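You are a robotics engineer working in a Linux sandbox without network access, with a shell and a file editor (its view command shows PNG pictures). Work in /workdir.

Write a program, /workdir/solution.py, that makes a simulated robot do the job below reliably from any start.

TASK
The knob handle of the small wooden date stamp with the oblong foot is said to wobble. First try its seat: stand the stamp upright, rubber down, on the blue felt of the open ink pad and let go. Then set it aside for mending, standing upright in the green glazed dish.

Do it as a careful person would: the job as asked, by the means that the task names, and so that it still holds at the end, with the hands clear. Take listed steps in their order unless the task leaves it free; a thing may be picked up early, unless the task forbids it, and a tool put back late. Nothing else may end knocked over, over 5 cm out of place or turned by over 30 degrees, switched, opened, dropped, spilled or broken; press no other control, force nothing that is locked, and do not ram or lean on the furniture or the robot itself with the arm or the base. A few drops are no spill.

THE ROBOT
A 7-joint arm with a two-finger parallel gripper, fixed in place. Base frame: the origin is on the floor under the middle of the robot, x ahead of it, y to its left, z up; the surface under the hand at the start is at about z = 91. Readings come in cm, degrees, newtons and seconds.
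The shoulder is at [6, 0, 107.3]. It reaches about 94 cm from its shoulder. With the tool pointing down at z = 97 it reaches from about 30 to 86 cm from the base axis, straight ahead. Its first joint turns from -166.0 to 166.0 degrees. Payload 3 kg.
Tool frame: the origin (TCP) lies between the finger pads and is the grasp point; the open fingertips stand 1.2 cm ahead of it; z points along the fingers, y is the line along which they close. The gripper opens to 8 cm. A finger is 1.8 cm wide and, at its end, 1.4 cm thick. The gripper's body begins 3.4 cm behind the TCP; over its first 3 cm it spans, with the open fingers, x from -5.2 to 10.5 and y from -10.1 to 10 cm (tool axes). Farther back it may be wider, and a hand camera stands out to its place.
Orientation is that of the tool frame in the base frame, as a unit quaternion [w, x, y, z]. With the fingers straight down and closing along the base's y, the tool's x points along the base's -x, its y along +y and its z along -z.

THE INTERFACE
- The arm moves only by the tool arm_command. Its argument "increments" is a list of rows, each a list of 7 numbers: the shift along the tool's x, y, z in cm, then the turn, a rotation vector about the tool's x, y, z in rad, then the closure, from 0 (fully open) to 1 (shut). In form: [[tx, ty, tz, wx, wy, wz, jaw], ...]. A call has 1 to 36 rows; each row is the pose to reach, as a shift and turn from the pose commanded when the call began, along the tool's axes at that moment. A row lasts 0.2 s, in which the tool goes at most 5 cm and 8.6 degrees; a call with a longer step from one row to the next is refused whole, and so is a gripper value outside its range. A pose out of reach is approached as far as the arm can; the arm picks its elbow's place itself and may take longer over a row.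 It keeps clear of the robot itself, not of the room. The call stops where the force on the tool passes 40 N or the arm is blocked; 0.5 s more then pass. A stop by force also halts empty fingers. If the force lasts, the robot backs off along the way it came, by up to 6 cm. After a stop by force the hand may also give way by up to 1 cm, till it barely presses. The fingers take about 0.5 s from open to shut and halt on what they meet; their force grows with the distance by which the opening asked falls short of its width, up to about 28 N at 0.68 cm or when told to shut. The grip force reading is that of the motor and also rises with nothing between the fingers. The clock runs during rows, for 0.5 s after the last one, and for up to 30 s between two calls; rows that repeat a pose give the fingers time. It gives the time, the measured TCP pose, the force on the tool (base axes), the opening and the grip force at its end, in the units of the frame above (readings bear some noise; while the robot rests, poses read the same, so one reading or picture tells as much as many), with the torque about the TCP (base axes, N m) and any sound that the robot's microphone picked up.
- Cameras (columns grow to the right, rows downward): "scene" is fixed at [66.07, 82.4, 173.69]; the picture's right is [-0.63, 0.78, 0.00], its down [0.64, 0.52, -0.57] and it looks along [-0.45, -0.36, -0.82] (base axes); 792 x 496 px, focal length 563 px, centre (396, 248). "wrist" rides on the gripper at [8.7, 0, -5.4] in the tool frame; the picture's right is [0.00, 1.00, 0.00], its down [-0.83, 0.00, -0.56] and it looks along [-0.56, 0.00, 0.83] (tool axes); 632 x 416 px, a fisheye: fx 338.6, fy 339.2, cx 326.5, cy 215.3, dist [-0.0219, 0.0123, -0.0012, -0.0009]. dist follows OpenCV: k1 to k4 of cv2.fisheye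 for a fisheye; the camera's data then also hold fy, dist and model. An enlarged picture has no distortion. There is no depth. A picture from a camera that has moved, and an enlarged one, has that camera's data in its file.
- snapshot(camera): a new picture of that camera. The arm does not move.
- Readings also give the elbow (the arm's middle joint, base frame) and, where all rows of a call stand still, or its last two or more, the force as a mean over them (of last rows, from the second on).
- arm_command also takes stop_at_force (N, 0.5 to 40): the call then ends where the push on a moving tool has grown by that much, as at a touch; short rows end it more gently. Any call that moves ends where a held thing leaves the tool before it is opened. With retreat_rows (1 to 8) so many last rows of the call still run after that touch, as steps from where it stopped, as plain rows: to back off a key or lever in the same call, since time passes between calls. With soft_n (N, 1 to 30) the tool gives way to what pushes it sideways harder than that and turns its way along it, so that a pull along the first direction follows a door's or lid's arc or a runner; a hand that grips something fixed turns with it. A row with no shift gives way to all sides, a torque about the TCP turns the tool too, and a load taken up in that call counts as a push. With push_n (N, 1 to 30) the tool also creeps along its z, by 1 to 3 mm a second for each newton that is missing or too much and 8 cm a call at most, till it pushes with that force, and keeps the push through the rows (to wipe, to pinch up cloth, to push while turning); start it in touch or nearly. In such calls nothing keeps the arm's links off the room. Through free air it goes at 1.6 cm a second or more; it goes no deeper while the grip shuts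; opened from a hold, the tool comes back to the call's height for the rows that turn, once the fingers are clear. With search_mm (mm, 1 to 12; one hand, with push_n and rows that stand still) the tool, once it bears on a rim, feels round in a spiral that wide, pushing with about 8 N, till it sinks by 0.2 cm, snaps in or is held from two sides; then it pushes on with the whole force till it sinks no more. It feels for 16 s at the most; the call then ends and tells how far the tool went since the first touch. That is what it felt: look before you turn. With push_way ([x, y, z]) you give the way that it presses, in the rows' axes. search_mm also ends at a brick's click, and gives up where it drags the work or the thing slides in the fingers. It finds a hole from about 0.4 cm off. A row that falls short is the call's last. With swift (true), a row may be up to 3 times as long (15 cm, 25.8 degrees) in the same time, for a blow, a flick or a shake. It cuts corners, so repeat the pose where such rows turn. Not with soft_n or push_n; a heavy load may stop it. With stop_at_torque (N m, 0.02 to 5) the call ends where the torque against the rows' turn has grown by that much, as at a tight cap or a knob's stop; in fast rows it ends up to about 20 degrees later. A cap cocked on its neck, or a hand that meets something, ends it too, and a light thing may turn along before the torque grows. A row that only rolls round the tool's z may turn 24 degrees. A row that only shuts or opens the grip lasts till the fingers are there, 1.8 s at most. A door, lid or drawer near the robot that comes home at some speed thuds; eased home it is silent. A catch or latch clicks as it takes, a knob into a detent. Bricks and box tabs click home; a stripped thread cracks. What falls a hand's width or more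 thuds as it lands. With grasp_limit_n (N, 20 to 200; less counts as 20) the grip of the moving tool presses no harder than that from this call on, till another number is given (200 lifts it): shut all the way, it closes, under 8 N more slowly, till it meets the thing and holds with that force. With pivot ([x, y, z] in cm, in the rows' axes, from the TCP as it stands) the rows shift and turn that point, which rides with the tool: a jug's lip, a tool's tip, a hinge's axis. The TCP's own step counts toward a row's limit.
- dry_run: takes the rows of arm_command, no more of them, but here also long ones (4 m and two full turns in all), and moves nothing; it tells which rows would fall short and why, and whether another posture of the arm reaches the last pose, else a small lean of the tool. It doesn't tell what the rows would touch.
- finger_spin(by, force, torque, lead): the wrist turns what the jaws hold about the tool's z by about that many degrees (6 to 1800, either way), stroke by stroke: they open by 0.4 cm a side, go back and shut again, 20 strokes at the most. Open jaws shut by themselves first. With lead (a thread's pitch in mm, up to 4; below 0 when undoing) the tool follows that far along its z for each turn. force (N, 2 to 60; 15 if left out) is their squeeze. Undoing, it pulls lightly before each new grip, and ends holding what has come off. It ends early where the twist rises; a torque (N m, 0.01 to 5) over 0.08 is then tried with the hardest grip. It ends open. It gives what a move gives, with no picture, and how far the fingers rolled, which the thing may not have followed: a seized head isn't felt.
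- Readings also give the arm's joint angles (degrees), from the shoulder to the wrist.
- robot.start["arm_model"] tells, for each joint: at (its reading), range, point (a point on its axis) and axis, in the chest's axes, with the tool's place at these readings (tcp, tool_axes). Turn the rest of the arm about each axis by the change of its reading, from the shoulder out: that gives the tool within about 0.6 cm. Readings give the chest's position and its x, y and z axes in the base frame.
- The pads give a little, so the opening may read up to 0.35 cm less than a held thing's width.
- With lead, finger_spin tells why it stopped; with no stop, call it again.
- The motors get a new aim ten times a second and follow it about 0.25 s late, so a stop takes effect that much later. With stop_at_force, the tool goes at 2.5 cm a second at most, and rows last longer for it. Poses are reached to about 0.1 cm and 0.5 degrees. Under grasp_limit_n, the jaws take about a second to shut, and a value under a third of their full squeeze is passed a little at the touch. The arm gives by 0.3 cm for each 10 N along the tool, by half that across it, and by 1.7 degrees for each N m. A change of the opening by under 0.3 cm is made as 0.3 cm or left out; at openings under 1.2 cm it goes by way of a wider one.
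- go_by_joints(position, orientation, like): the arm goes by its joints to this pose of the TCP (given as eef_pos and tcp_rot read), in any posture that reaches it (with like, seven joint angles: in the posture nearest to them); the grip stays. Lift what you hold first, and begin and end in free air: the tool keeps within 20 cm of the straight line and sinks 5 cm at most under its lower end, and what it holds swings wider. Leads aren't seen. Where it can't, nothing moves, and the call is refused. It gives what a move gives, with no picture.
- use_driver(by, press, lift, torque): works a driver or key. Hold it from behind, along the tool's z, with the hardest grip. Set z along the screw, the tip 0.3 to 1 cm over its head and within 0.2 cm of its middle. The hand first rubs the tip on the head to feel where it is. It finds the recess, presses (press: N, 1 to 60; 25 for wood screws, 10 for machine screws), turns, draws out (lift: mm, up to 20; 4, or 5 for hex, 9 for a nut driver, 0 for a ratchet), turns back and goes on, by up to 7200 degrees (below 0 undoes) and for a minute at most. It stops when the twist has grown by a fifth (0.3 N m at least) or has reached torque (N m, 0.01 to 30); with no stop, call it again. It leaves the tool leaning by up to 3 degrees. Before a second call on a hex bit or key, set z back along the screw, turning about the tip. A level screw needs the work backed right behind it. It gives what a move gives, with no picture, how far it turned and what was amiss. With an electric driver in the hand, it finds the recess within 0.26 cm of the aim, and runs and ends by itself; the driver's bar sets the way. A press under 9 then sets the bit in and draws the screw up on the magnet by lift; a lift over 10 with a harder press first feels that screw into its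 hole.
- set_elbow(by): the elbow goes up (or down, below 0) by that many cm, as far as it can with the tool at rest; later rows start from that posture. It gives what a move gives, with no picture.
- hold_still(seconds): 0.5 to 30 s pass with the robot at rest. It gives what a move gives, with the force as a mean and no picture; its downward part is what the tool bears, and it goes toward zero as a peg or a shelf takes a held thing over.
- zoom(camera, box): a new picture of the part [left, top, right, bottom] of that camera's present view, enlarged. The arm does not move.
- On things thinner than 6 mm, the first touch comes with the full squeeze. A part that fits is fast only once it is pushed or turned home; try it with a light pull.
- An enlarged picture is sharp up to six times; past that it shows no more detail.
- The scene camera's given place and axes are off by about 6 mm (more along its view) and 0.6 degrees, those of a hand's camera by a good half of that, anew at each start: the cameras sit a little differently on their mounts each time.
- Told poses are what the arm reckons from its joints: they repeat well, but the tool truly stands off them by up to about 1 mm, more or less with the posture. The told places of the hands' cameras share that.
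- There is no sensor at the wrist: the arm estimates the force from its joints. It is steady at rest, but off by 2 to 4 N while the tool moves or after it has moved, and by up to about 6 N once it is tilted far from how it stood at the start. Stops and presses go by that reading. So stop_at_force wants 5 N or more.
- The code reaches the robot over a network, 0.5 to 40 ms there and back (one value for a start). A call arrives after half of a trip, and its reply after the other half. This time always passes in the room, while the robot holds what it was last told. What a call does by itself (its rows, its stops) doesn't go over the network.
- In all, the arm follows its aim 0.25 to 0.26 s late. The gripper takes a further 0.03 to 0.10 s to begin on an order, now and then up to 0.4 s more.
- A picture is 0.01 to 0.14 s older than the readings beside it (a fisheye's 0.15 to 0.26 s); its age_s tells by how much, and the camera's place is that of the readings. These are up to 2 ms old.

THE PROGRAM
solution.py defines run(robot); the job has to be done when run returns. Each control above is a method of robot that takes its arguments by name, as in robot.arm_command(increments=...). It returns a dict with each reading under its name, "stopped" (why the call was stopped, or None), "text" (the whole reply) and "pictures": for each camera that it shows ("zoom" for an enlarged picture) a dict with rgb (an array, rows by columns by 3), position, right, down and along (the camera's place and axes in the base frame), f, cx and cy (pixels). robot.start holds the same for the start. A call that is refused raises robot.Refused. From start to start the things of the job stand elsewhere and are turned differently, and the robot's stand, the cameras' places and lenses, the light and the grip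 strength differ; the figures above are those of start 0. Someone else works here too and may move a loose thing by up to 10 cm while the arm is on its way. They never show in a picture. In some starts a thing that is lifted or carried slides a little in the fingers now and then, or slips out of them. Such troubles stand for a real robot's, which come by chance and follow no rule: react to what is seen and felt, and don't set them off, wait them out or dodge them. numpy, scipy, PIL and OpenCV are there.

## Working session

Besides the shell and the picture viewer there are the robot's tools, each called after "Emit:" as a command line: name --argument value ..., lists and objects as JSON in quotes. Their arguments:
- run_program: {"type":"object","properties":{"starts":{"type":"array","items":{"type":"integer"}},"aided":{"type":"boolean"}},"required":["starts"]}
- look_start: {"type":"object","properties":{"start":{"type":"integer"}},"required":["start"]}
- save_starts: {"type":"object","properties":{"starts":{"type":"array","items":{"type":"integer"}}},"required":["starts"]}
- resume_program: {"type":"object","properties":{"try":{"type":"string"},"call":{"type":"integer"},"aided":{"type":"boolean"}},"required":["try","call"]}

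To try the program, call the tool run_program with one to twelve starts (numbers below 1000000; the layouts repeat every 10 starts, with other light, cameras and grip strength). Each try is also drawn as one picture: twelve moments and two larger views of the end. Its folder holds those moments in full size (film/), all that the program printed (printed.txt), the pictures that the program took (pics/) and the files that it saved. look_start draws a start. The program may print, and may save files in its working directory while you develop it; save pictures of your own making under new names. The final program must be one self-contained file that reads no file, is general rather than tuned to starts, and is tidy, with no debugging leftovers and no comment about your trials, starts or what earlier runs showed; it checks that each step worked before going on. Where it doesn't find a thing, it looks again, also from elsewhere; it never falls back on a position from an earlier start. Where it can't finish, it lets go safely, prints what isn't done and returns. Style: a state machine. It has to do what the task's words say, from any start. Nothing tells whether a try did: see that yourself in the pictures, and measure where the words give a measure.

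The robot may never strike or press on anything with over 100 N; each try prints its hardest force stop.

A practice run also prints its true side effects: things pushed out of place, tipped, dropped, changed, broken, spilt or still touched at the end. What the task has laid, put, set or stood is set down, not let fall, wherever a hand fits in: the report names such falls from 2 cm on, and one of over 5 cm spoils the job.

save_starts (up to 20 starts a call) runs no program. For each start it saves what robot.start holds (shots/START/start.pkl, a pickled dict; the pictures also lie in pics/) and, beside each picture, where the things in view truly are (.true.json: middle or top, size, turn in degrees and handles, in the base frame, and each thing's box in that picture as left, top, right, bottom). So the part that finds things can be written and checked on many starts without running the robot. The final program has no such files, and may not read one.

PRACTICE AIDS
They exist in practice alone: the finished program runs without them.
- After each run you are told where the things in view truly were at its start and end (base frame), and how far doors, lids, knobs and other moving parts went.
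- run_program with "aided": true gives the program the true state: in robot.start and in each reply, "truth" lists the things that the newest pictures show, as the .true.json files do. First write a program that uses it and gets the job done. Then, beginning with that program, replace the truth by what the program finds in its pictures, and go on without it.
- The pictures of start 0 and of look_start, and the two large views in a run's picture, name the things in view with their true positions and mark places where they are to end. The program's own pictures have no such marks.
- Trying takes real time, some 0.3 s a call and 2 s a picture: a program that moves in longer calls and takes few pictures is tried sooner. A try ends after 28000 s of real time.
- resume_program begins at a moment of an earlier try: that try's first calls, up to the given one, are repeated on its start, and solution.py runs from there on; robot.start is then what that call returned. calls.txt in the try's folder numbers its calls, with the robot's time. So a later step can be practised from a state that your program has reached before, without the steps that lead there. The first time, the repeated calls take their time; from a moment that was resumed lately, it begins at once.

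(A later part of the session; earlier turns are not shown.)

```bash
cd /workdir && ls && cat mk.sh && wc -l dev/p*.py && cat dev/p0_head.py && cat dev/p1_vision.py
```

```text
__pycache__
dev
dev_bak_018
dev_bak_ridge
mk.sh
pics
runs
shots
solution.py
start0
tr.sh
#!/bin/bash
cd /workdir; cat dev/p0_head.py dev/p1_vision.py dev/p2_hand.py dev/p3_job.py > dev/core.py
cat dev/core.py "$@" > solution.py; python -m py_compile solution.py
  114 dev/p0_head.py
  354 dev/p1_vision.py
  256 dev/p2_hand.py
  661 dev/p3_job.py
   62 dev/proto.py
   25 dev/proto2.py
 1472 total
"""Stands the date stamp on the felt of the ink pad, lets go, and then stands it in the green dish.

Lengths are in cm and angles in degrees, all in the base frame.
"""
from enum import Enum, auto
from itertools import product
from typing import NamedTuple

import cv2
import numpy as np
from scipy.optimize import least_squares, minimize
from scipy.spatial.transform import Rotation

# The things of the job.
COUNTER = 91.0
FELT_TOP, FELT_HALF = COUNTER + 1.4, np.array([4.8, 2.9])
PAD_TOP, PAD_HALF = COUNTER + 1.6, np.array([5.5, 3.6])  # the case; its open lid lies beside it and is as large
DISH_FLOOR, DISH_RIM = COUNTER + 0.7, COUNTER + 6.2
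DISH_RADIUS, GLAZE_RADIUS = 11.0, 10.15
DISH_SECTION = ([5.0, 7.5, 9.3, 10.5, 11.5, 11.6], [0.7, 2.0, 4.0, 6.2, 6.2, 0.0])  # radius, height
REEL_SECTION = [(0, 2.0), (0.35, 2.0), (0.35, 1.6), (2.65, 1.6), (2.65, 2.0), (3.0, 2.0)]  # height, radius
CLUTTER_TOP = COUNTER + 3.2

# The stamp in its own frame: origin under the rubber, x along the foot, z up the handle.
FOOT_HALF, RUBBER_TOP, FOOT_TOP = np.array([3.0, 1.5]), 0.3, 1.85
HANDLE_SECTION = [(FOOT_TOP, 0.8), (3.4, 0.7), (5.55, 1.42), (6.55, 1.1), (6.95, 0.5)]  # height, radius
KNOB = np.array([0.0, 0.0, 5.5])
MIDDLE = np.array([0.0, 0.0, 2.8])


# ---------------------------------------------------------------- geometry

UP = np.array([0.0, 0.0, 1.0])
FINGERS_DOWN = np.diag([1.0, -1.0, -1.0])


def turn(vector):
    return Rotation.from_rotvec(vector, degrees=True).as_matrix()


def spin(yaw):
    return turn(UP * yaw)


def twist_of(axes):
    return Rotation.from_matrix(axes).as_rotvec(degrees=True)


def angle_between(axes, other):
    return np.linalg.norm(twist_of(axes.T @ other))


def wrap(angle, period=360.0):
    return (angle + period / 2) % period - period / 2


def heading(vector):
    return float(np.degrees(np.arctan2(vector[1], vector[0])))


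def unit(vector):
    return vector / np.maximum(np.linalg.norm(vector, axis=-1, keepdims=True), 1e-9)


def apart(a, b):
    """Distance seen from above."""
    return np.linalg.norm((np.asarray(a) - b)[..., :2], axis=-1)


def tool_axes(yaw, lean=0.0):
    """Fingers down with the camera on the side `yaw`; a lean above 0 lifts the camera's side."""
    return spin(yaw) @ FINGERS_DOWN @ turn([0, lean, 0])


def yaw_and_tilt(axes):
    """Splits a tool orientation into a turn about the vertical and a tilt in the tool's axes."""
    _, _, z, w = Rotation.from_matrix(axes @ FINGERS_DOWN).as_quat()
    yaw = wrap(np.degrees(2 * np.arctan2(z, w)))
    return yaw, twist_of(tool_axes(yaw).T @ axes)


class Pose(NamedTuple):
    place: np.ndarray
    axes: np.ndarray

    @property
    def yaw(self):
        return heading(self.axes[:, 0])

    @property
    def tilt(self):
        return float(np.degrees(np.arccos(np.clip(self.axes[2, 2], -1, 1))))

    def outer(self, points):
        return points @ self.axes.T + self.place

    def inner(self, points):
        return (points - self.place) @ self.axes

    def then(self, other):
        """`other`, which is given in this pose's frame, in the outer frame."""
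        return Pose(self.outer(other.place), self.axes @ other.axes)

    def inverse(self):
        return Pose(-self.place @ self.axes, self.axes.T)

    def near(self, other, distance, angle):
        return np.linalg.norm(self.place - other.place) < distance and angle_between(self.axes, other.axes) < angle

    def raised(self, by):
        return Pose(self.place + UP * by, self.axes)

    def at_least(self, height):
        return self.raised(max(0.0, height - self.place[2]))


# ---------------------------------------------------------------- pictures

def ramp(value, zero, one):
    return np.clip((value - zero) / (one - zero), 0, 1)


def disc(size):
    return cv2.getStructuringElement(cv2.MORPH_ELLIPSE, (size, size))


def meet_level(eye, rays, height):
    """Where rays meet a level plane; far away for those that do not."""
    return eye + rays * (eye[2] - height) / np.maximum(-rays[..., 2:], 1e-3)


def level_grid(around, extent, cell, height):
    steps = np.arange(-extent, extent, cell)
    return np.stack(np.broadcast_arrays(around[0] + steps, around[1] + steps[:, None], height), -1)


def woodiness(rgb):
    """How strongly each pixel has the yellow-brown of the stamp; 0 for other hues."""
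    hue, saturation, _ = cv2.split(cv2.cvtColor(rgb / np.float32(255), cv2.COLOR_RGB2HSV))
    red, green, blue = cv2.split(rgb)
    bleached = ramp(red, 200, 245)
    return (np.sqrt(np.maximum(green - blue - 6, 0) / 80) * ramp(hue, 17, 23)
            * ramp(hue - 18 * bleached, 52, 44) * ramp(saturation + 0.2 * bleached, 0.36, 0.5))


def colour_cast(rgb):
    """The tint of the brightest greyish pixels, which mostly show the white robot."""
    pixels = rgb.reshape(-1, 3)
    pixels = pixels[(pixels.max(1) < 250) & (pixels.min(1) > 0.6 * pixels.max(1) + 10)]
    if len(pixels) < 200:
        return np.ones(3, np.float32)
    pixels = pixels[pixels.min(1) >= np.percentile(pixels.min(1), 85)]
    return np.clip(np.median(pixels / pixels[:, 1:2], 0), 0.8, 1.3)


class View:
    """A picture with its camera, pinhole or fisheye; `mount` corrects the camera's told pose."""

    def __init__(self, picture, mount=Pose(np.zeros(3), np.eye(3))):
        self.fisheye = picture.get("model") == "fisheye"
        rgb = cv2.GaussianBlur(np.asarray(picture["rgb"], np.float32), (0, 0), 0.7)
        self.rgb = rgb / colour_cast(rgb[-len(rgb) // 6:] if self.fisheye else rgb)
        self.hidden = np.zeros(rgb.shape[:2], np.uint8)
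        self.told = Pose(np.array(picture["position"]),
                         np.column_stack([picture[k] for k in ("right", "down", "along")]))
        self.camera = self.told.then(mount)
        self.focal = np.array([picture["f"], picture.get("fy", picture["f"])])
        self.centre = np.array([picture["cx"], picture["cy"]])
        self.angles = np.linspace(0, 1.5, 600)
        if self.fisheye:
            self.radii = self.angles * np.polyval([*picture["dist"][::-1], 1], self.angles ** 2)
        else:
            self.radii = np.tan(self.angles)

    def pixels(self, points):
        seen = self.camera.inner(points)
        angle = np.arctan2(np.hypot(seen[..., 0], seen[..., 1]), seen[..., 2])
        radius = np.interp(angle, self.angles, self.radii, right=99)
        return unit(seen[..., :2]) * radius[..., None] * self.focal + self.centre

    def rays(self, pixels):
        flat = (pixels - self.centre) / self.focal
        angle = np.interp(np.linalg.norm(flat, axis=-1), self.radii, self.angles)[..., None]
        return np.concatenate([unit(flat) * np.sin(angle), np.cos(angle)], -1) @ self.camera.axes.T

    def on_level(self, pixels, height):
        return meet_level(self.camera.place, self.rays(pixels), height)

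    def sample(self, image, grid, outside=0):
        return cv2.remap(image, self.pixels(grid).astype(np.float32), None, cv2.INTER_LINEAR, borderValue=outside)

    def colours(self, grid):
        return self.sample(self.rgb, grid)

    def shows(self, grid):
        return self.sample(self.hidden, grid, outside=255) == 0

    def hide(self, *bodies):
        """Marks what lies behind the outline of each set of points as not seen."""
        for points in bodies:
            cv2.fillConvexPoly(self.hidden, cv2.convexHull(self.pixels(points).astype(np.int32)), 255)


def find_mount(first, second, around):
    """The hand camera's offset on its mount that makes the counter's specks agree in two views, or None."""
    grid = level_grid(around, 16, 0.1, COUNTER)
    maps = []
    for view in (first, second):
        grey = np.log(view.colours(grid)[..., 1] + 20)
        specks = cv2.GaussianBlur(grey, (0, 0), 1) - cv2.GaussianBlur(grey, (0, 0), 6)
        maps.append(np.clip(128 + 200 * specks, 0, 255).astype(np.uint8))
    shared = cv2.erode((first.shows(grid) & second.shows(grid)).astype(np.uint8), disc(31))
    corners = cv2.goodFeaturesToTrack(maps[0], 400, 0.03, 8, mask=shared)
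    if corners is None:
        return None
    there = cv2.calcOpticalFlowPyrLK(maps[0], maps[1], corners, None, winSize=(31, 31), maxLevel=2)[0]
    back = cv2.calcOpticalFlowPyrLK(maps[1], maps[0], there, None, winSize=(31, 31), maxLevel=2)[0]
    sure = (np.linalg.norm(back - corners, axis=-1) < 0.5) & (np.linalg.norm(there - corners, axis=-1) < 20)
    if sure.sum() < 60:
        return None
    rays = [view.camera.inner(grid[0, 0] + np.pad(spots[sure] * 0.1, ((0, 0), (0, 1))))
            for view, spots in ((first, corners), (second, there))]
    spread = np.array([0.3, 0.3, 0.5, 0.4, 0.4, 0.4])

    def misses(offset):
        cameras = [view.told.then(Pose(offset[:3], turn(offset[3:]))) for view in (first, second)]
        a, b = [meet_level(camera.place, ray @ camera.axes.T, COUNTER) for camera, ray in zip(cameras, rays)]
        return (a - b)[:, :2]

    offset = np.zeros(6)
    for scale in (0.4, 0.15, 0.06):
        offset = least_squares(lambda o: np.r_[misses(o).ravel(), 0.05 * o / spread], offset,
                               loss="cauchy", f_scale=scale).x
    if (np.linalg.norm(misses(offset), axis=1) < 0.1).sum() < 50 or np.abs(offset / spread).max() > 4:
        return None
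    return Pose(offset[:3], turn(offset[3:]))


def outlines(mask, least=40):
    found = cv2.findContours(mask.astype(np.uint8), cv2.RETR_EXTERNAL, cv2.CHAIN_APPROX_NONE)[0]
    return [line[:, 0] for line in found if cv2.contourArea(line) >= least]


def find_felt(view):
    """The pose of the blue felt's top, or None; parts of it may be hidden while its edges still place it."""
    red, green, blue = cv2.split(view.rgb)
    excess = blue - np.maximum(red, green)
    mask = (excess > 0.2 * blue) & (excess > np.maximum(14, 0.4 * cv2.dilate(excess, disc(7))))
    mask = cv2.morphologyEx(mask.astype(np.uint8), cv2.MORPH_OPEN, disc(3))
    pieces = [view.on_level(line, FELT_TOP)[:, :2].astype(np.float32) for line in outlines(mask)]
    pieces = [p for p in pieces if np.linalg.norm(p, axis=1).max() < 125 and np.ptp(p, axis=0).max() < 13]
    face = level_grid((0, 0), 1, 0.04, 0.0) * [*FELT_HALF, 0] + [*FELT_HALF * 0.02, 0]
    slack, fits = (0.4, 0.12) if view.fisheye else (1.0, 0.3), []
    for piece in pieces:
        joined = np.vstack([p for p in pieces if apart(p.mean(0), piece.mean(0)) < 9])
        for points, across in product((piece, joined), (0, 1)):
            middle, size, yaw = cv2.minAreaRect(points)
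            axes, spare = spin(yaw + 90 * across), FELT_HALF - np.roll(size, across) / 2
            for shift in product((0, -1, 1), repeat=2) if spare.min() > -slack[0] else ():
                felt = Pose([*middle, FELT_TOP] + axes @ [*spare * shift, 0], axes)
                is_blue = view.sample(mask, felt.outer(face)) > 0
                bare = np.mean(view.shows(felt.outer(face)) & ~is_blue)
                if bare < slack[1] and is_blue.mean() > max(0.15, 2.5 * bare):
                    fits.append((bare - is_blue.mean() + 0.012 * np.abs(shift).sum(), felt))
    fits.sort(key=lambda fit: fit[0])
    rivals = [felt for misfit, felt in fits if misfit < fits[0][0] + 0.015]
    return rivals[0] if rivals and max(apart(felt.place, rivals[0].place) for felt in rivals) < 1 else None


def find_lid(view, felt):
    """The direction from the felt to the open lid, which is smooth where the counter is speckled; None if unclear."""
    roughness = []
    for side in (1, -1):
        grid = felt.outer(level_grid((0, 0), 1, 0.04, 0.0) * [4.0, 2.0, 0] + [0, 2 * side * PAD_HALF[1], -0.8])
        grey, shown = np.log(view.colours(grid)[..., 1] + 20), view.shows(grid)
        if shown.mean() < 0.6:
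            return None
        roughness.append(np.median(np.abs(grey - cv2.GaussianBlur(grey, (0, 0), 3))[shown]))
    return felt.axes[:, 1] * np.sign(roughness[1] - roughness[0]) if max(roughness) > 2.5 * min(roughness) else None


def find_dish(view):
    """The pose of the dish's floor, from the circle where the green glaze meets the clay rim, or None."""
    red, green, blue = cv2.split(view.rgb)
    mask = (green > 1.08 * red) & (green > 1.15 * blue) & (green - np.minimum(red, blue) > 14)
    mask = cv2.morphologyEx(mask.astype(np.uint8), cv2.MORPH_OPEN, disc(5))
    clay = cv2.dilate(((red > 1.2 * green) & (red > 1.4 * blue) & (red > 55)).astype(np.uint8), disc(9))
    edge = np.vstack([line[clay[line[:, 1], line[:, 0]] > 0] for line in outlines(mask, 300)] + [np.zeros((0, 2))])
    points = view.on_level(edge, DISH_RIM)[:, :2]
    points = points[np.linalg.norm(points, axis=1) < 130]
    if len(points) < 30:
        return None
    points = points[np.unique(np.round(points / 0.4), axis=0, return_index=True)[1]]
    a, b = points[np.random.default_rng(0).integers(len(points), size=(2, 1200))]
    rise = np.sqrt(np.maximum(GLAZE_RADIUS ** 2 - apart(a, b) ** 2 / 4, 0))
    centres = (a + b) / 2 + unit(b - a)[:, ::-1] * [1, -1] * rise[:, None]
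    centre = centres[(np.abs(apart(points, centres[:, None]) - GLAZE_RADIUS) < 0.35).sum(1).argmax()]
    rim = points[np.abs(apart(points, centre) - GLAZE_RADIUS) < 0.6]
    if len(rim) < 10:
        return None
    centre = least_squares(lambda c: np.r_[apart(rim, c[:2]) - c[2], 2 * (c[2] - GLAZE_RADIUS)],
                           [*centre, GLAZE_RADIUS], loss="soft_l1", f_scale=0.15).x[:2]
    sectors = {int(heading(p - centre) // 10) for p in rim}
    inside = level_grid(centre + 1, 7, 2, DISH_RIM)
    if len(sectors) < 13 or view.sample(mask, inside).sum() < 0.4 * max(view.shows(inside).sum(), 10):
        return None
    return Pose(np.array([*centre, DISH_FLOOR]), np.eye(3))


def find_wood(view, around, extent):
    """The middles of all wood-coloured things of about the stamp's size near a place."""
    cell = 0.25
    grid = level_grid(around, extent, cell, COUNTER + MIDDLE[2])
    wood = woodiness(view.colours(grid)) * view.shows(grid)
    wood[apart(grid, view.camera.place) > 3 * (view.camera.place[2] - COUNTER)] = 0
    wood = cv2.morphologyEx(cv2.GaussianBlur(wood, (0, 0), 0.7), cv2.MORPH_OPEN, disc(5))
    strong = wood > np.maximum(0.3, 0.55 * cv2.dilate(wood, np.ones((25, 25), np.uint8)))
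    count, labels = cv2.connectedComponents(cv2.morphologyEx(strong.astype(np.uint8), cv2.MORPH_CLOSE, disc(5)))
    blobs = [labels == label for label in range(1, count)]
    return [grid[blob].mean(0) for blob in blobs if 6 < blob.sum() * cell ** 2 < 110 and wood[blob].max() > 0.45]


# ---------------------------------------------------------------- the stamp's model in pictures

FOOT_CORNERS = np.array(list(product(FOOT_HALF[0] * np.array([-1, 1]), FOOT_HALF[1] * np.array([-1, 1]),
                                     (RUBBER_TOP, FOOT_TOP))))
FOOT_FACES = [[0, 1, 3, 2], [4, 5, 7, 6], [0, 1, 5, 4], [2, 3, 7, 6], [0, 2, 6, 4], [1, 3, 7, 5]]
HANDLE_RINGS, REEL_RINGS = [
    np.array([[radius * np.cos(a), radius * np.sin(a), height] for height, radius in section
              for a in np.arange(14) * np.pi / 7]) for section in (HANDLE_SECTION, REEL_SECTION)]
STAMP_POINTS = np.vstack([FOOT_CORNERS, HANDLE_RINGS])
STAMP_HULL = np.vstack([STAMP_POINTS, FOOT_CORNERS[::2] * [0.95, 0.9, 0]])
STAMP_OUTLINE = MIDDLE + 1.15 * (STAMP_HULL - MIDDLE)
RUBBER_FACE, NECK_AREA, KNOB_AREA = 5, 7, 8


class Patch:
    """A small undistorted cut of a view around one place, to compare with poses of the stamp."""

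    SIZE, WIDTH = 144, 14.0

    def __init__(self, view, place):
        along = unit(place - view.camera.place)
        right = unit(np.cross(view.camera.axes[:, 1], along))
        self.camera = Pose(view.camera.place, np.column_stack([right, np.cross(along, right), along]))
        self.focal = self.SIZE / self.WIDTH * np.linalg.norm(place - view.camera.place)
        steps = (np.arange(self.SIZE) - self.SIZE / 2) / self.focal
        grid = self.camera.outer(np.stack(np.broadcast_arrays(steps, steps[:, None], 1.0), -1))
        wood = cv2.morphologyEx(woodiness(view.colours(grid)), cv2.MORPH_CLOSE, disc(3))
        self.wood = cv2.morphologyEx(wood, cv2.MORPH_OPEN, disc(7))
        self.usable = view.shows(grid)
        self.values = self.wood[self.usable].astype(float)

    def pixels(self, points):
        seen = self.camera.inner(points)
        return ((seen[:, :2] / np.maximum(seen[:, 2:], 1) * self.focal + self.SIZE / 2) * 16).astype(np.int32)

    def draw(self, stamp):
        """Numbers the pixels by the part of the stamp that they show; 0 is the background."""
        pixels = self.pixels(stamp.outer(STAMP_POINTS))
        eye = stamp.inner(self.camera.place)
        facing = np.column_stack([eye < FOOT_CORNERS[0], eye > FOOT_CORNERS[-1]]).ravel()
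        foot = [(face + 1, pixels[FOOT_FACES[face]]) for face in np.flatnonzero(facing)]
        handle = [(NECK_AREA, cv2.convexHull(pixels[8:36])), (KNOB_AREA, cv2.convexHull(pixels[22:]))]
        labels = np.zeros((self.SIZE, self.SIZE), np.uint8)
        for label, polygon in foot + handle if facing[5] else handle + foot:
            cv2.fillConvexPoly(labels, polygon, int(label), shift=4)
        return labels

    def draw_reel(self, place):
        """As `draw`, for the cotton reel: two wooden flanges with thread between them."""
        pixels = self.pixels(REEL_RINGS + [*place[:2], COUNTER]).reshape(3, -1, 2)
        labels = np.zeros((self.SIZE, self.SIZE), np.uint8)
        for label, part in zip((NECK_AREA, RUBBER_FACE, KNOB_AREA), pixels):
            cv2.fillConvexPoly(labels, cv2.convexHull(part), label, shift=4)
        return labels

    @staticmethod
    def explained(labels, values):
        """The share of the values' spread that a shade for each part explains."""
        counts = np.bincount(labels, minlength=9)
        means = np.bincount(labels, values, minlength=9) / np.maximum(counts, 1)
        shades = np.maximum(means, 0.3 * means.max())
        shades[KNOB_AREA] = max(means[KNOB_AREA], 0.6 * means.max())
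        shades[0], shades[RUBBER_FACE] = min(means[0], 0.25 * means.max()), 0
        squares = values @ values
        rest = squares - counts @ (shades * (2 * means - shades))
        return 1 - rest / max(squares - values.sum() ** 2 / max(len(values), 1), 1.0) if squares > 20 else 0.0

    def score(self, stamp):
        return self.explained(self.draw(stamp)[self.usable], self.values)

    def agreement(self, labels):
        """How well a drawing explains its own surroundings, whatever else lies in the patch."""
        near = (cv2.dilate(labels, disc(19)) > 0) & self.usable
        return self.explained(labels[near], self.wood[near].astype(float))

    def match(self, stamp):
        return self.agreement(self.draw(stamp))


def fit_stamp(patches, stamp, free, effort=1.0, about=MIDDLE, cost=None):
    """Moves a pose to where it fits best. Each row of `free` is a step [shift, turn] that it may take."""
    pivot = stamp.outer(about)

    def moved(amounts):
        change = amounts @ free
        axes = turn(change[3:]) @ stamp.axes
        return Pose(pivot + change[:3] - axes @ about, axes)

    def badness(amounts):
        pose = moved(amounts)
        return (cost(pose) if cost else 0.0) - np.mean([patch.score(pose) for patch in patches])

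    amounts = np.zeros(len(free))
    for size in (1.0, 0.4, -0.2)[:int(np.ceil(effort * 3))]:
        result = minimize(badness, amounts, method="Nelder-Mead", options={
            "initial_simplex": amounts + size * np.eye(len(free) + 1, len(free), -1),
            "maxfev": 45 * len(free), "xatol": 0.02, "fatol": 2e-4})
        amounts = result.x
    return moved(amounts), -result.fun


ANY_WAY = np.diag([0.6, 0.6, 0.6, 12.0, 12.0, 12.0])
ON_A_LEVEL = ANY_WAY[[0, 1, 5]]
# Upright, on a long side, on a narrow end and leaning on something; each in all directions.
RESTING_WAYS = [[spin(yaw) @ turn(tip) for yaw in range(0, 360 if any(tip) else 180, 20)]
                for tip in ([0, 0, 0], [91, 0, 0], [0, 113, 0], [60, 0, 0])]


def centred(patches, stamp):
    """The pose shifted so that the middle of its wood falls on the middle of each patch."""
    normal, pull = 0.02 * np.eye(3), np.zeros(3)
    for patch in patches:
        labels = patch.draw(stamp)
        rows, columns = np.nonzero((labels > 0) & (labels != RUBBER_FACE))
        across = patch.camera.axes[:, :2]
        normal += across @ across.T
        pull += across @ (0.5 - np.array([columns.mean(), rows.mean()]) / patch.SIZE) * patch.WIDTH
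    return Pose(stamp.place + np.linalg.solve(normal, pull), stamp.axes)


def search_stamp(patches, place, keep):
    """The pose near a place that fits best, and how well it matches; refines `keep` guesses of each way to rest."""
    free, fits = ANY_WAY if len(patches) > 1 else ON_A_LEVEL, []
    for way in RESTING_WAYS:
        guesses = [centred(patches, Pose(place - axes @ MIDDLE, axes)) for axes in way]
        guesses.sort(key=lambda guess: -sum(patch.score(guess) for patch in patches))
        fits += [fit_stamp(patches, guess, free, 0.3) for guess in guesses[:keep]]
    stamp = max(fits, key=lambda fit: fit[1])[0]
    if len(patches) > 1:
        stamp = fit_stamp(patches, stamp, free)[0]
    return stamp, np.mean([patch.match(stamp) for patch in patches])


def find_reel(view, blob):
    """Where the cotton reel stands in a wooden blob, which may also take in the stamp; None if it is not there."""
    patch = Patch(view, blob)

    def misfit(place):
        labels = patch.draw_reel(place)
        in_sight = np.count_nonzero(labels[patch.usable]) > 0.85 * np.count_nonzero(labels)
        return -patch.agreement(labels) if in_sight else 0.0

    start = min(level_grid(blob, 3.6, 0.6, COUNTER).reshape(-1, 3), key=misfit)[:2]
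    fit = minimize(misfit, start, method="Nelder-Mead",
                   options={"initial_simplex": start + 0.4 * np.eye(3, 2, -1), "xatol": 0.03, "fatol": 1e-3})
    return np.array([*fit.x, COUNTER]) if -fit.fun > 0.7 else None
```

```bash
cd /workdir && cat dev/p2_hand.py
```

```text
# ---------------------------------------------------------------- the arm

OPEN = 8.0                     # the widest gap
PALM = -3.4                    # where the gripper's body begins on the tool's z
HIGH = COUNTER + 14.0          # the tool's height at which it clears everything, however it holds the stamp
SWING_HEIGHT = COUNTER + 15.0  # a move by the joints may sink by 5 cm from here
EASY_RADIUS = 58.0             # the hand can take most poses this far from the shoulder
MOST_TILT = 66.0               # of the tool from the vertical, so that the wrist stays off things
# The gripper's body and its camera, in rows across the tool.
PALM_POINTS = np.array([(x, y, z) for x, half_width, z in (
    (-3.5, 10, -9), (-5.2, 5, -7), (-5.2, 5, -4.2), (-3, 10, -4.7), (-1.5, 10, PALM), (1.5, 10, PALM), (3, 10, -4.7),
    (5.5, 7, -4.2), (8, 7, -4.2), (10.5, 7, -5), (10.5, 7, -8)) for y in np.linspace(-half_width, half_width, 11)])
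# The last link as balls along the tool's z, and the lower half of a ball.
LINK_POINTS = np.outer((-11, -16, -21, -26), UP)
BALL = np.array([-UP] + [spin(yaw) @ [0.7, 0, -0.7] for yaw in range(0, 360, 60)]
                + [spin(yaw) @ [1, 0, -0.2] for yaw in range(30, 360, 60)])


def finger_points(gap):
    """The corners of both fingers in the tool frame."""
    finger = np.array([[x, gap / 2 + y, z] for x in (-0.9, 0.9)
                       for y, z in ((0, 1.2), (1.4, 1.2), (0, PALM), (3.2, -2.0), (4.4, PALM))])
    return np.array([finger, finger * [1, -1, 1]])


class Kinematics:
    """The arm's joints as robot.start describes them; works on many poses at once."""

    def __init__(self, start):
        model, chest = start["arm_model"], np.array(start["chest position"])
        self.at = np.radians(model["at"])
        self.low, self.high = np.array(model["range"]).T
        self.points = np.array(model["point"]) + chest
        self.axes = np.array(model["axis"])
        self.tcp = np.array(model["tcp"]) + chest
        self.tool = Rotation.from_matrix(np.array(model["tool_axes"]).T).as_matrix()
        self.shoulder, elbow, wrist = self.points[[1, 3, 5]]
        self.span = np.linalg.norm(elbow - self.shoulder) + np.linalg.norm(wrist - elbow)

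    def forward(self, q):
        rot, shift = np.tile(np.eye(3), (len(q), 1, 1)), np.zeros((len(q), 3))
        points, axes = [], []
        for i, (point, axis) in enumerate(zip(self.points, self.axes)):
            points.append(rot @ point + shift)
            axes.append(rot @ axis)
            rot = rot @ Rotation.from_rotvec(np.outer(q[:, i] - self.at[i], axis)).as_matrix()
            shift = points[-1] - rot @ point
        return rot @ self.tcp + shift, rot @ self.tool, np.stack(points, 1), np.stack(axes, 1)

    def solve(self, places, orientations, rolls):
        """Elbow-up joint angles with the last joint near `rolls`; also the wrist's place and success."""
        out = places - self.shoulder
        q = np.radians(np.tile([0.0, 15, 0, 95, 0, 65, 0], (len(places), 1)))
        q[:, 0], q[:, 6] = np.arctan2(out[:, 1], out[:, 0]), np.radians(rolls)
        for step in range(40):
            tcp, tool, points, axes = self.forward(q)
            twist = Rotation.from_matrix(orientations @ tool.transpose(0, 2, 1)).as_rotvec()
            error = np.concatenate([(places - tcp) / 40, twist, -q[:, 2:3] * 0.05 * (step < 32)], 1)
            jac = np.zeros((len(q), 7, 7))
            jac[:, :3] = np.cross(axes, tcp[:, None] - points).transpose(0, 2, 1) / 40
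            jac[:, 3:6] = axes.transpose(0, 2, 1)
            jac[:, 6, 2] = 0.05 * (step < 32)
            normal = jac.transpose(0, 2, 1) @ jac + 1e-3 * np.eye(7)
            move = np.linalg.solve(normal, jac.transpose(0, 2, 1) @ error[..., None])[..., 0]
            q += move / np.maximum(1, np.abs(move).max(1, keepdims=True) / 0.25)
            q[:, 3] = np.maximum(q[:, 3], np.radians(30))
        return np.degrees(q), points[:, 5], np.linalg.norm(error, axis=1) < 0.004


class Hand:
    """Moves the tool along poses in the base frame and keeps the latest readings."""

    def __init__(self, robot):
        self.robot = robot
        self.arm = Kinematics(robot.start)
        self.jaw = 0.0
        self.note(robot.start)

    def note(self, reply):
        w, x, y, z = reply["tcp_rot"]
        self.pose = Pose(np.array(reply["eef_pos"]), Rotation.from_quat([x, y, z, w]).as_matrix())
        self.gap, self.joints, self.stopped = reply["finger_gap"], reply["joint angles"], reply["stopped"]

    @property
    def laden(self):
        return self.jaw == 1 and self.gap > 0.8

    def fingers(self):
        return self.pose.outer(finger_points(self.gap))

    def rows(self, poses):
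        """The poses as rows from the present one; turns run on past half a circle."""
        rows, last = [], np.zeros(3)
        for pose in poses:
            local = self.pose.inverse().then(pose)
            twist = np.radians(twist_of(local.axes))
            last = min(twist, twist - 2 * np.pi * unit(twist), key=lambda v: np.linalg.norm(v - last))
            rows.append([*local.place.tolist(), *last.tolist(), self.jaw])
        return rows

    def reaches(self, poses):
        try:
            return "would fall short" not in self.robot.dry_run(increments=self.rows(poses))
        except self.robot.Refused:
            return False

    def follow(self, poses, step=3.0, **options):
        """Runs through the poses, `step` cm a row; tells whether the tool arrived without a stop."""
        if all(self.pose.near(pose, 0.15, 0.5) for pose in poses):
            return True
        fine, last = [], self.pose
        for pose in poses:
            shift, twist = pose.place - last.place, twist_of(last.axes.T @ pose.axes)
            count = int(max(np.linalg.norm(shift) / step, np.linalg.norm(twist) / 7)) + 1
            fine += [Pose(last.place + shift * s, last.axes @ turn(twist * s))
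                     for s in np.arange(1, count + 1) / count]
            last = pose
        for first in range(0, len(fine), 24):
            part = fine[first:first + 24]
            try:
                self.note(self.robot.arm_command(increments=self.rows(part), **options))
            except self.robot.Refused:
                return False
            if self.stopped or not self.pose.near(part[-1], 0.7, 3):
                return False
        return True

    def set_gap(self, gap):
        if self.jaw != 1 - gap / OPEN:
            self.jaw = 1 - gap / OPEN
            self.note(self.robot.arm_command(increments=self.rows([self.pose] * 2)))

    def let_go(self, gap):
        """Eases the grip and lifts the fingertips a little before opening, so that they drag nothing along."""
        self.set_gap(min(self.gap + 1.0, gap))
        self.follow([self.pose.raised(0.4)])
        self.set_gap(gap)
        self.wait(1.0)

    def wait(self, seconds):
        self.note(self.robot.hold_still(seconds=seconds))

    def rise(self, height=HIGH):
        return self.follow([self.pose.at_least(height)], step=2.0)

    def lower_to_touch(self, pose):
        """Creeps down onto the support expected at `pose`; tells whether it was felt there."""
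        for force in (5, 6, 7):
            before = self.pose.place[2]
            self.follow([pose.raised(-0.9)], step=0.12, stop_at_force=force)
            height = self.pose.place[2] - pose.place[2]
            if not self.stopped or not self.laden:
                return False
            if height < 0.3 or before - self.pose.place[2] < 0.15:
                return height < 0.9
        return False

    def bearing(self, place):
        return heading(place - self.arm.shoulder)

    def roll_at(self, pose, near=-45.0):
        """How far the wrist is wound up: 0 with the camera toward the robot, -180 with it away."""
        return near + wrap(self.bearing(pose.place) + 180 - yaw_and_tilt(pose.axes)[0] - near)

    @property
    def roll(self):
        return self.roll_at(self.pose, self.joints[6])

    def straight_way(self, end, height):
        """Up to `height`, across in a line while turning the way that the wrist can, and down to `end`."""
        yaw, tilt = yaw_and_tilt(self.pose.axes)
        end_yaw, end_tilt = yaw_and_tilt(end.axes)
        sweep = wrap(self.bearing(end.place) - self.bearing(self.pose.place)) + self.roll - self.roll_at(end)
        sweep += wrap(end_yaw - yaw - sweep)
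        first, last = self.pose.at_least(height), end.at_least(height)
        return [Pose(first.place + share * (last.place - first.place),
                     tool_axes(yaw + share * sweep) @ turn(tilt + share * (end_tilt - tilt)))
                for share in np.linspace(0, 1, int(abs(sweep) / 30) + 4)] + [end]

    def staging(self, pose):
        """A pose turned like this one, high and near enough to begin or end a move by the joints."""
        lowest = min(pose.outer(PALM_POINTS)[:, 2].min(), pose.place[2] - (7.0 if self.laden else 1.5))
        outward = (pose.place - self.arm.shoulder) * [1, 1, 0]
        inward = -unit(outward) * max(0.0, np.linalg.norm(outward) - 72)
        return Pose(pose.place + inward + UP * max(0.0, SWING_HEIGHT - lowest), pose.axes)

    def glide(self, end, height):
        """Goes to a pose on the straight way. Tells whether the tool arrived; None if it can't go that way."""
        way = self.straight_way(end, height)
        return self.follow(way) if self.reaches(way) else None

    def swing(self, end, height):
        """As `glide`, but by the joints, which also brings the elbow back up."""
        start, finish = self.staging(self.pose), self.staging(end)
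        joints, _, solved = self.arm.solve(finish.place[None], finish.axes[None], [self.roll_at(finish)])
        if not solved[0]:
            return None
        if not self.follow([self.pose.at_least(height), start]):
            return False if self.stopped else None
        x, y, z, w = Rotation.from_matrix(finish.axes).as_quat().tolist()
        try:
            self.note(self.robot.go_by_joints(position=finish.place.tolist(), orientation=[w, x, y, z],
                                              like=joints[0].tolist()))
        except self.robot.Refused:
            return None
        return not self.stopped and self.follow([end.at_least(height), end])

    def unhook(self, end, height):
        """As `swing`, for an arm that lies behind the stand's mast: first round its back and in over the shoulder."""
        bearing, yaw = self.bearing(self.pose.place), yaw_and_tilt(self.pose.axes)[0]
        if self.laden or bearing < 90:
            return None
        for behind, inner, level in product((185, 200), (11, 6, 15), (120, 117, 124)):
            stops = [((bearing + behind) / 2, 46), (behind, 42), (behind, 30), (behind, 20), (behind, inner)]
            way = [Pose(self.arm.shoulder * [1, 1, 0] + spin(angle) @ [radius, 0, level],
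                        tool_axes(yaw + angle - bearing)) for angle, radius in stops]
            if self.reaches(way):
                return self.follow(way) and self.swing(end, height)
        return None

    def travel(self, end, height=HIGH):
        """Goes to a pose, by choice straight with a load or for a small turn. Tells whether the tool arrived."""
        straight = self.laden or (angle_between(self.pose.axes, end.axes) < 35 and abs(self.joints[2]) < 20)
        moves = [self.glide, self.swing] if straight else [self.swing, self.glide]
        for move in moves + [self.unhook]:
            arrived = move(end, height)
            if arrived is not None:
                return arrived
        return False

    def strain(self, poses, ground, gap, margin=0.0):
        """How awkward each tool pose is; infinite where it is out of reach or the arm meets the `ground`."""
        def clearance(points):
            return (points[..., 2] - ground(points)).reshape(len(points), -1).min(1)

        def placed(points):
            return places[:, None] + points @ axes.transpose(0, 2, 1)

        strains = np.full(len(poses), np.inf)
        places, axes = np.array([p.place for p in poses]), np.array([p.axes for p in poses])
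        tilt = np.degrees(np.arccos(np.clip(-axes[:, 2, 2], -1, 1)))
        clear = np.minimum(clearance(placed(PALM_POINTS)), clearance(placed(LINK_POINTS)[:, :, None] + 5.5 * BALL))
        free = np.flatnonzero((tilt < MOST_TILT - 10 * margin) & (clear > margin)
                              & (clearance(placed(finger_points(gap).reshape(-1, 3))) > 0.1))
        if len(free):
            joints, wrist, solved = self.arm.solve(places[free], axes[free], [self.roll_at(poses[i]) for i in free])
            room = np.minimum(joints - self.arm.low, self.arm.high - joints).min(1)
            slack = self.arm.span - np.linalg.norm(wrist - self.arm.shoulder, axis=1)
            clear = np.minimum(clear[free], clearance(wrist[:, None] + 7.5 * BALL))
            cost = (0.5 * np.maximum(0, 30 - room) + 4 * np.maximum(0, 3 - slack) ** 2 + 10 * np.maximum(0, 1.5 - clear)
                    + 0.1 * np.maximum(0, np.abs(joints[:, 4]) - 40) + 0.5 * np.maximum(0, tilt[free] - 50))
            fits = solved & (room > 6 + 8 * margin) & (slack > 0.2 + margin / 2) & (clear > margin)
            strains[free[fits]] = cost[fits]
        return strains
```

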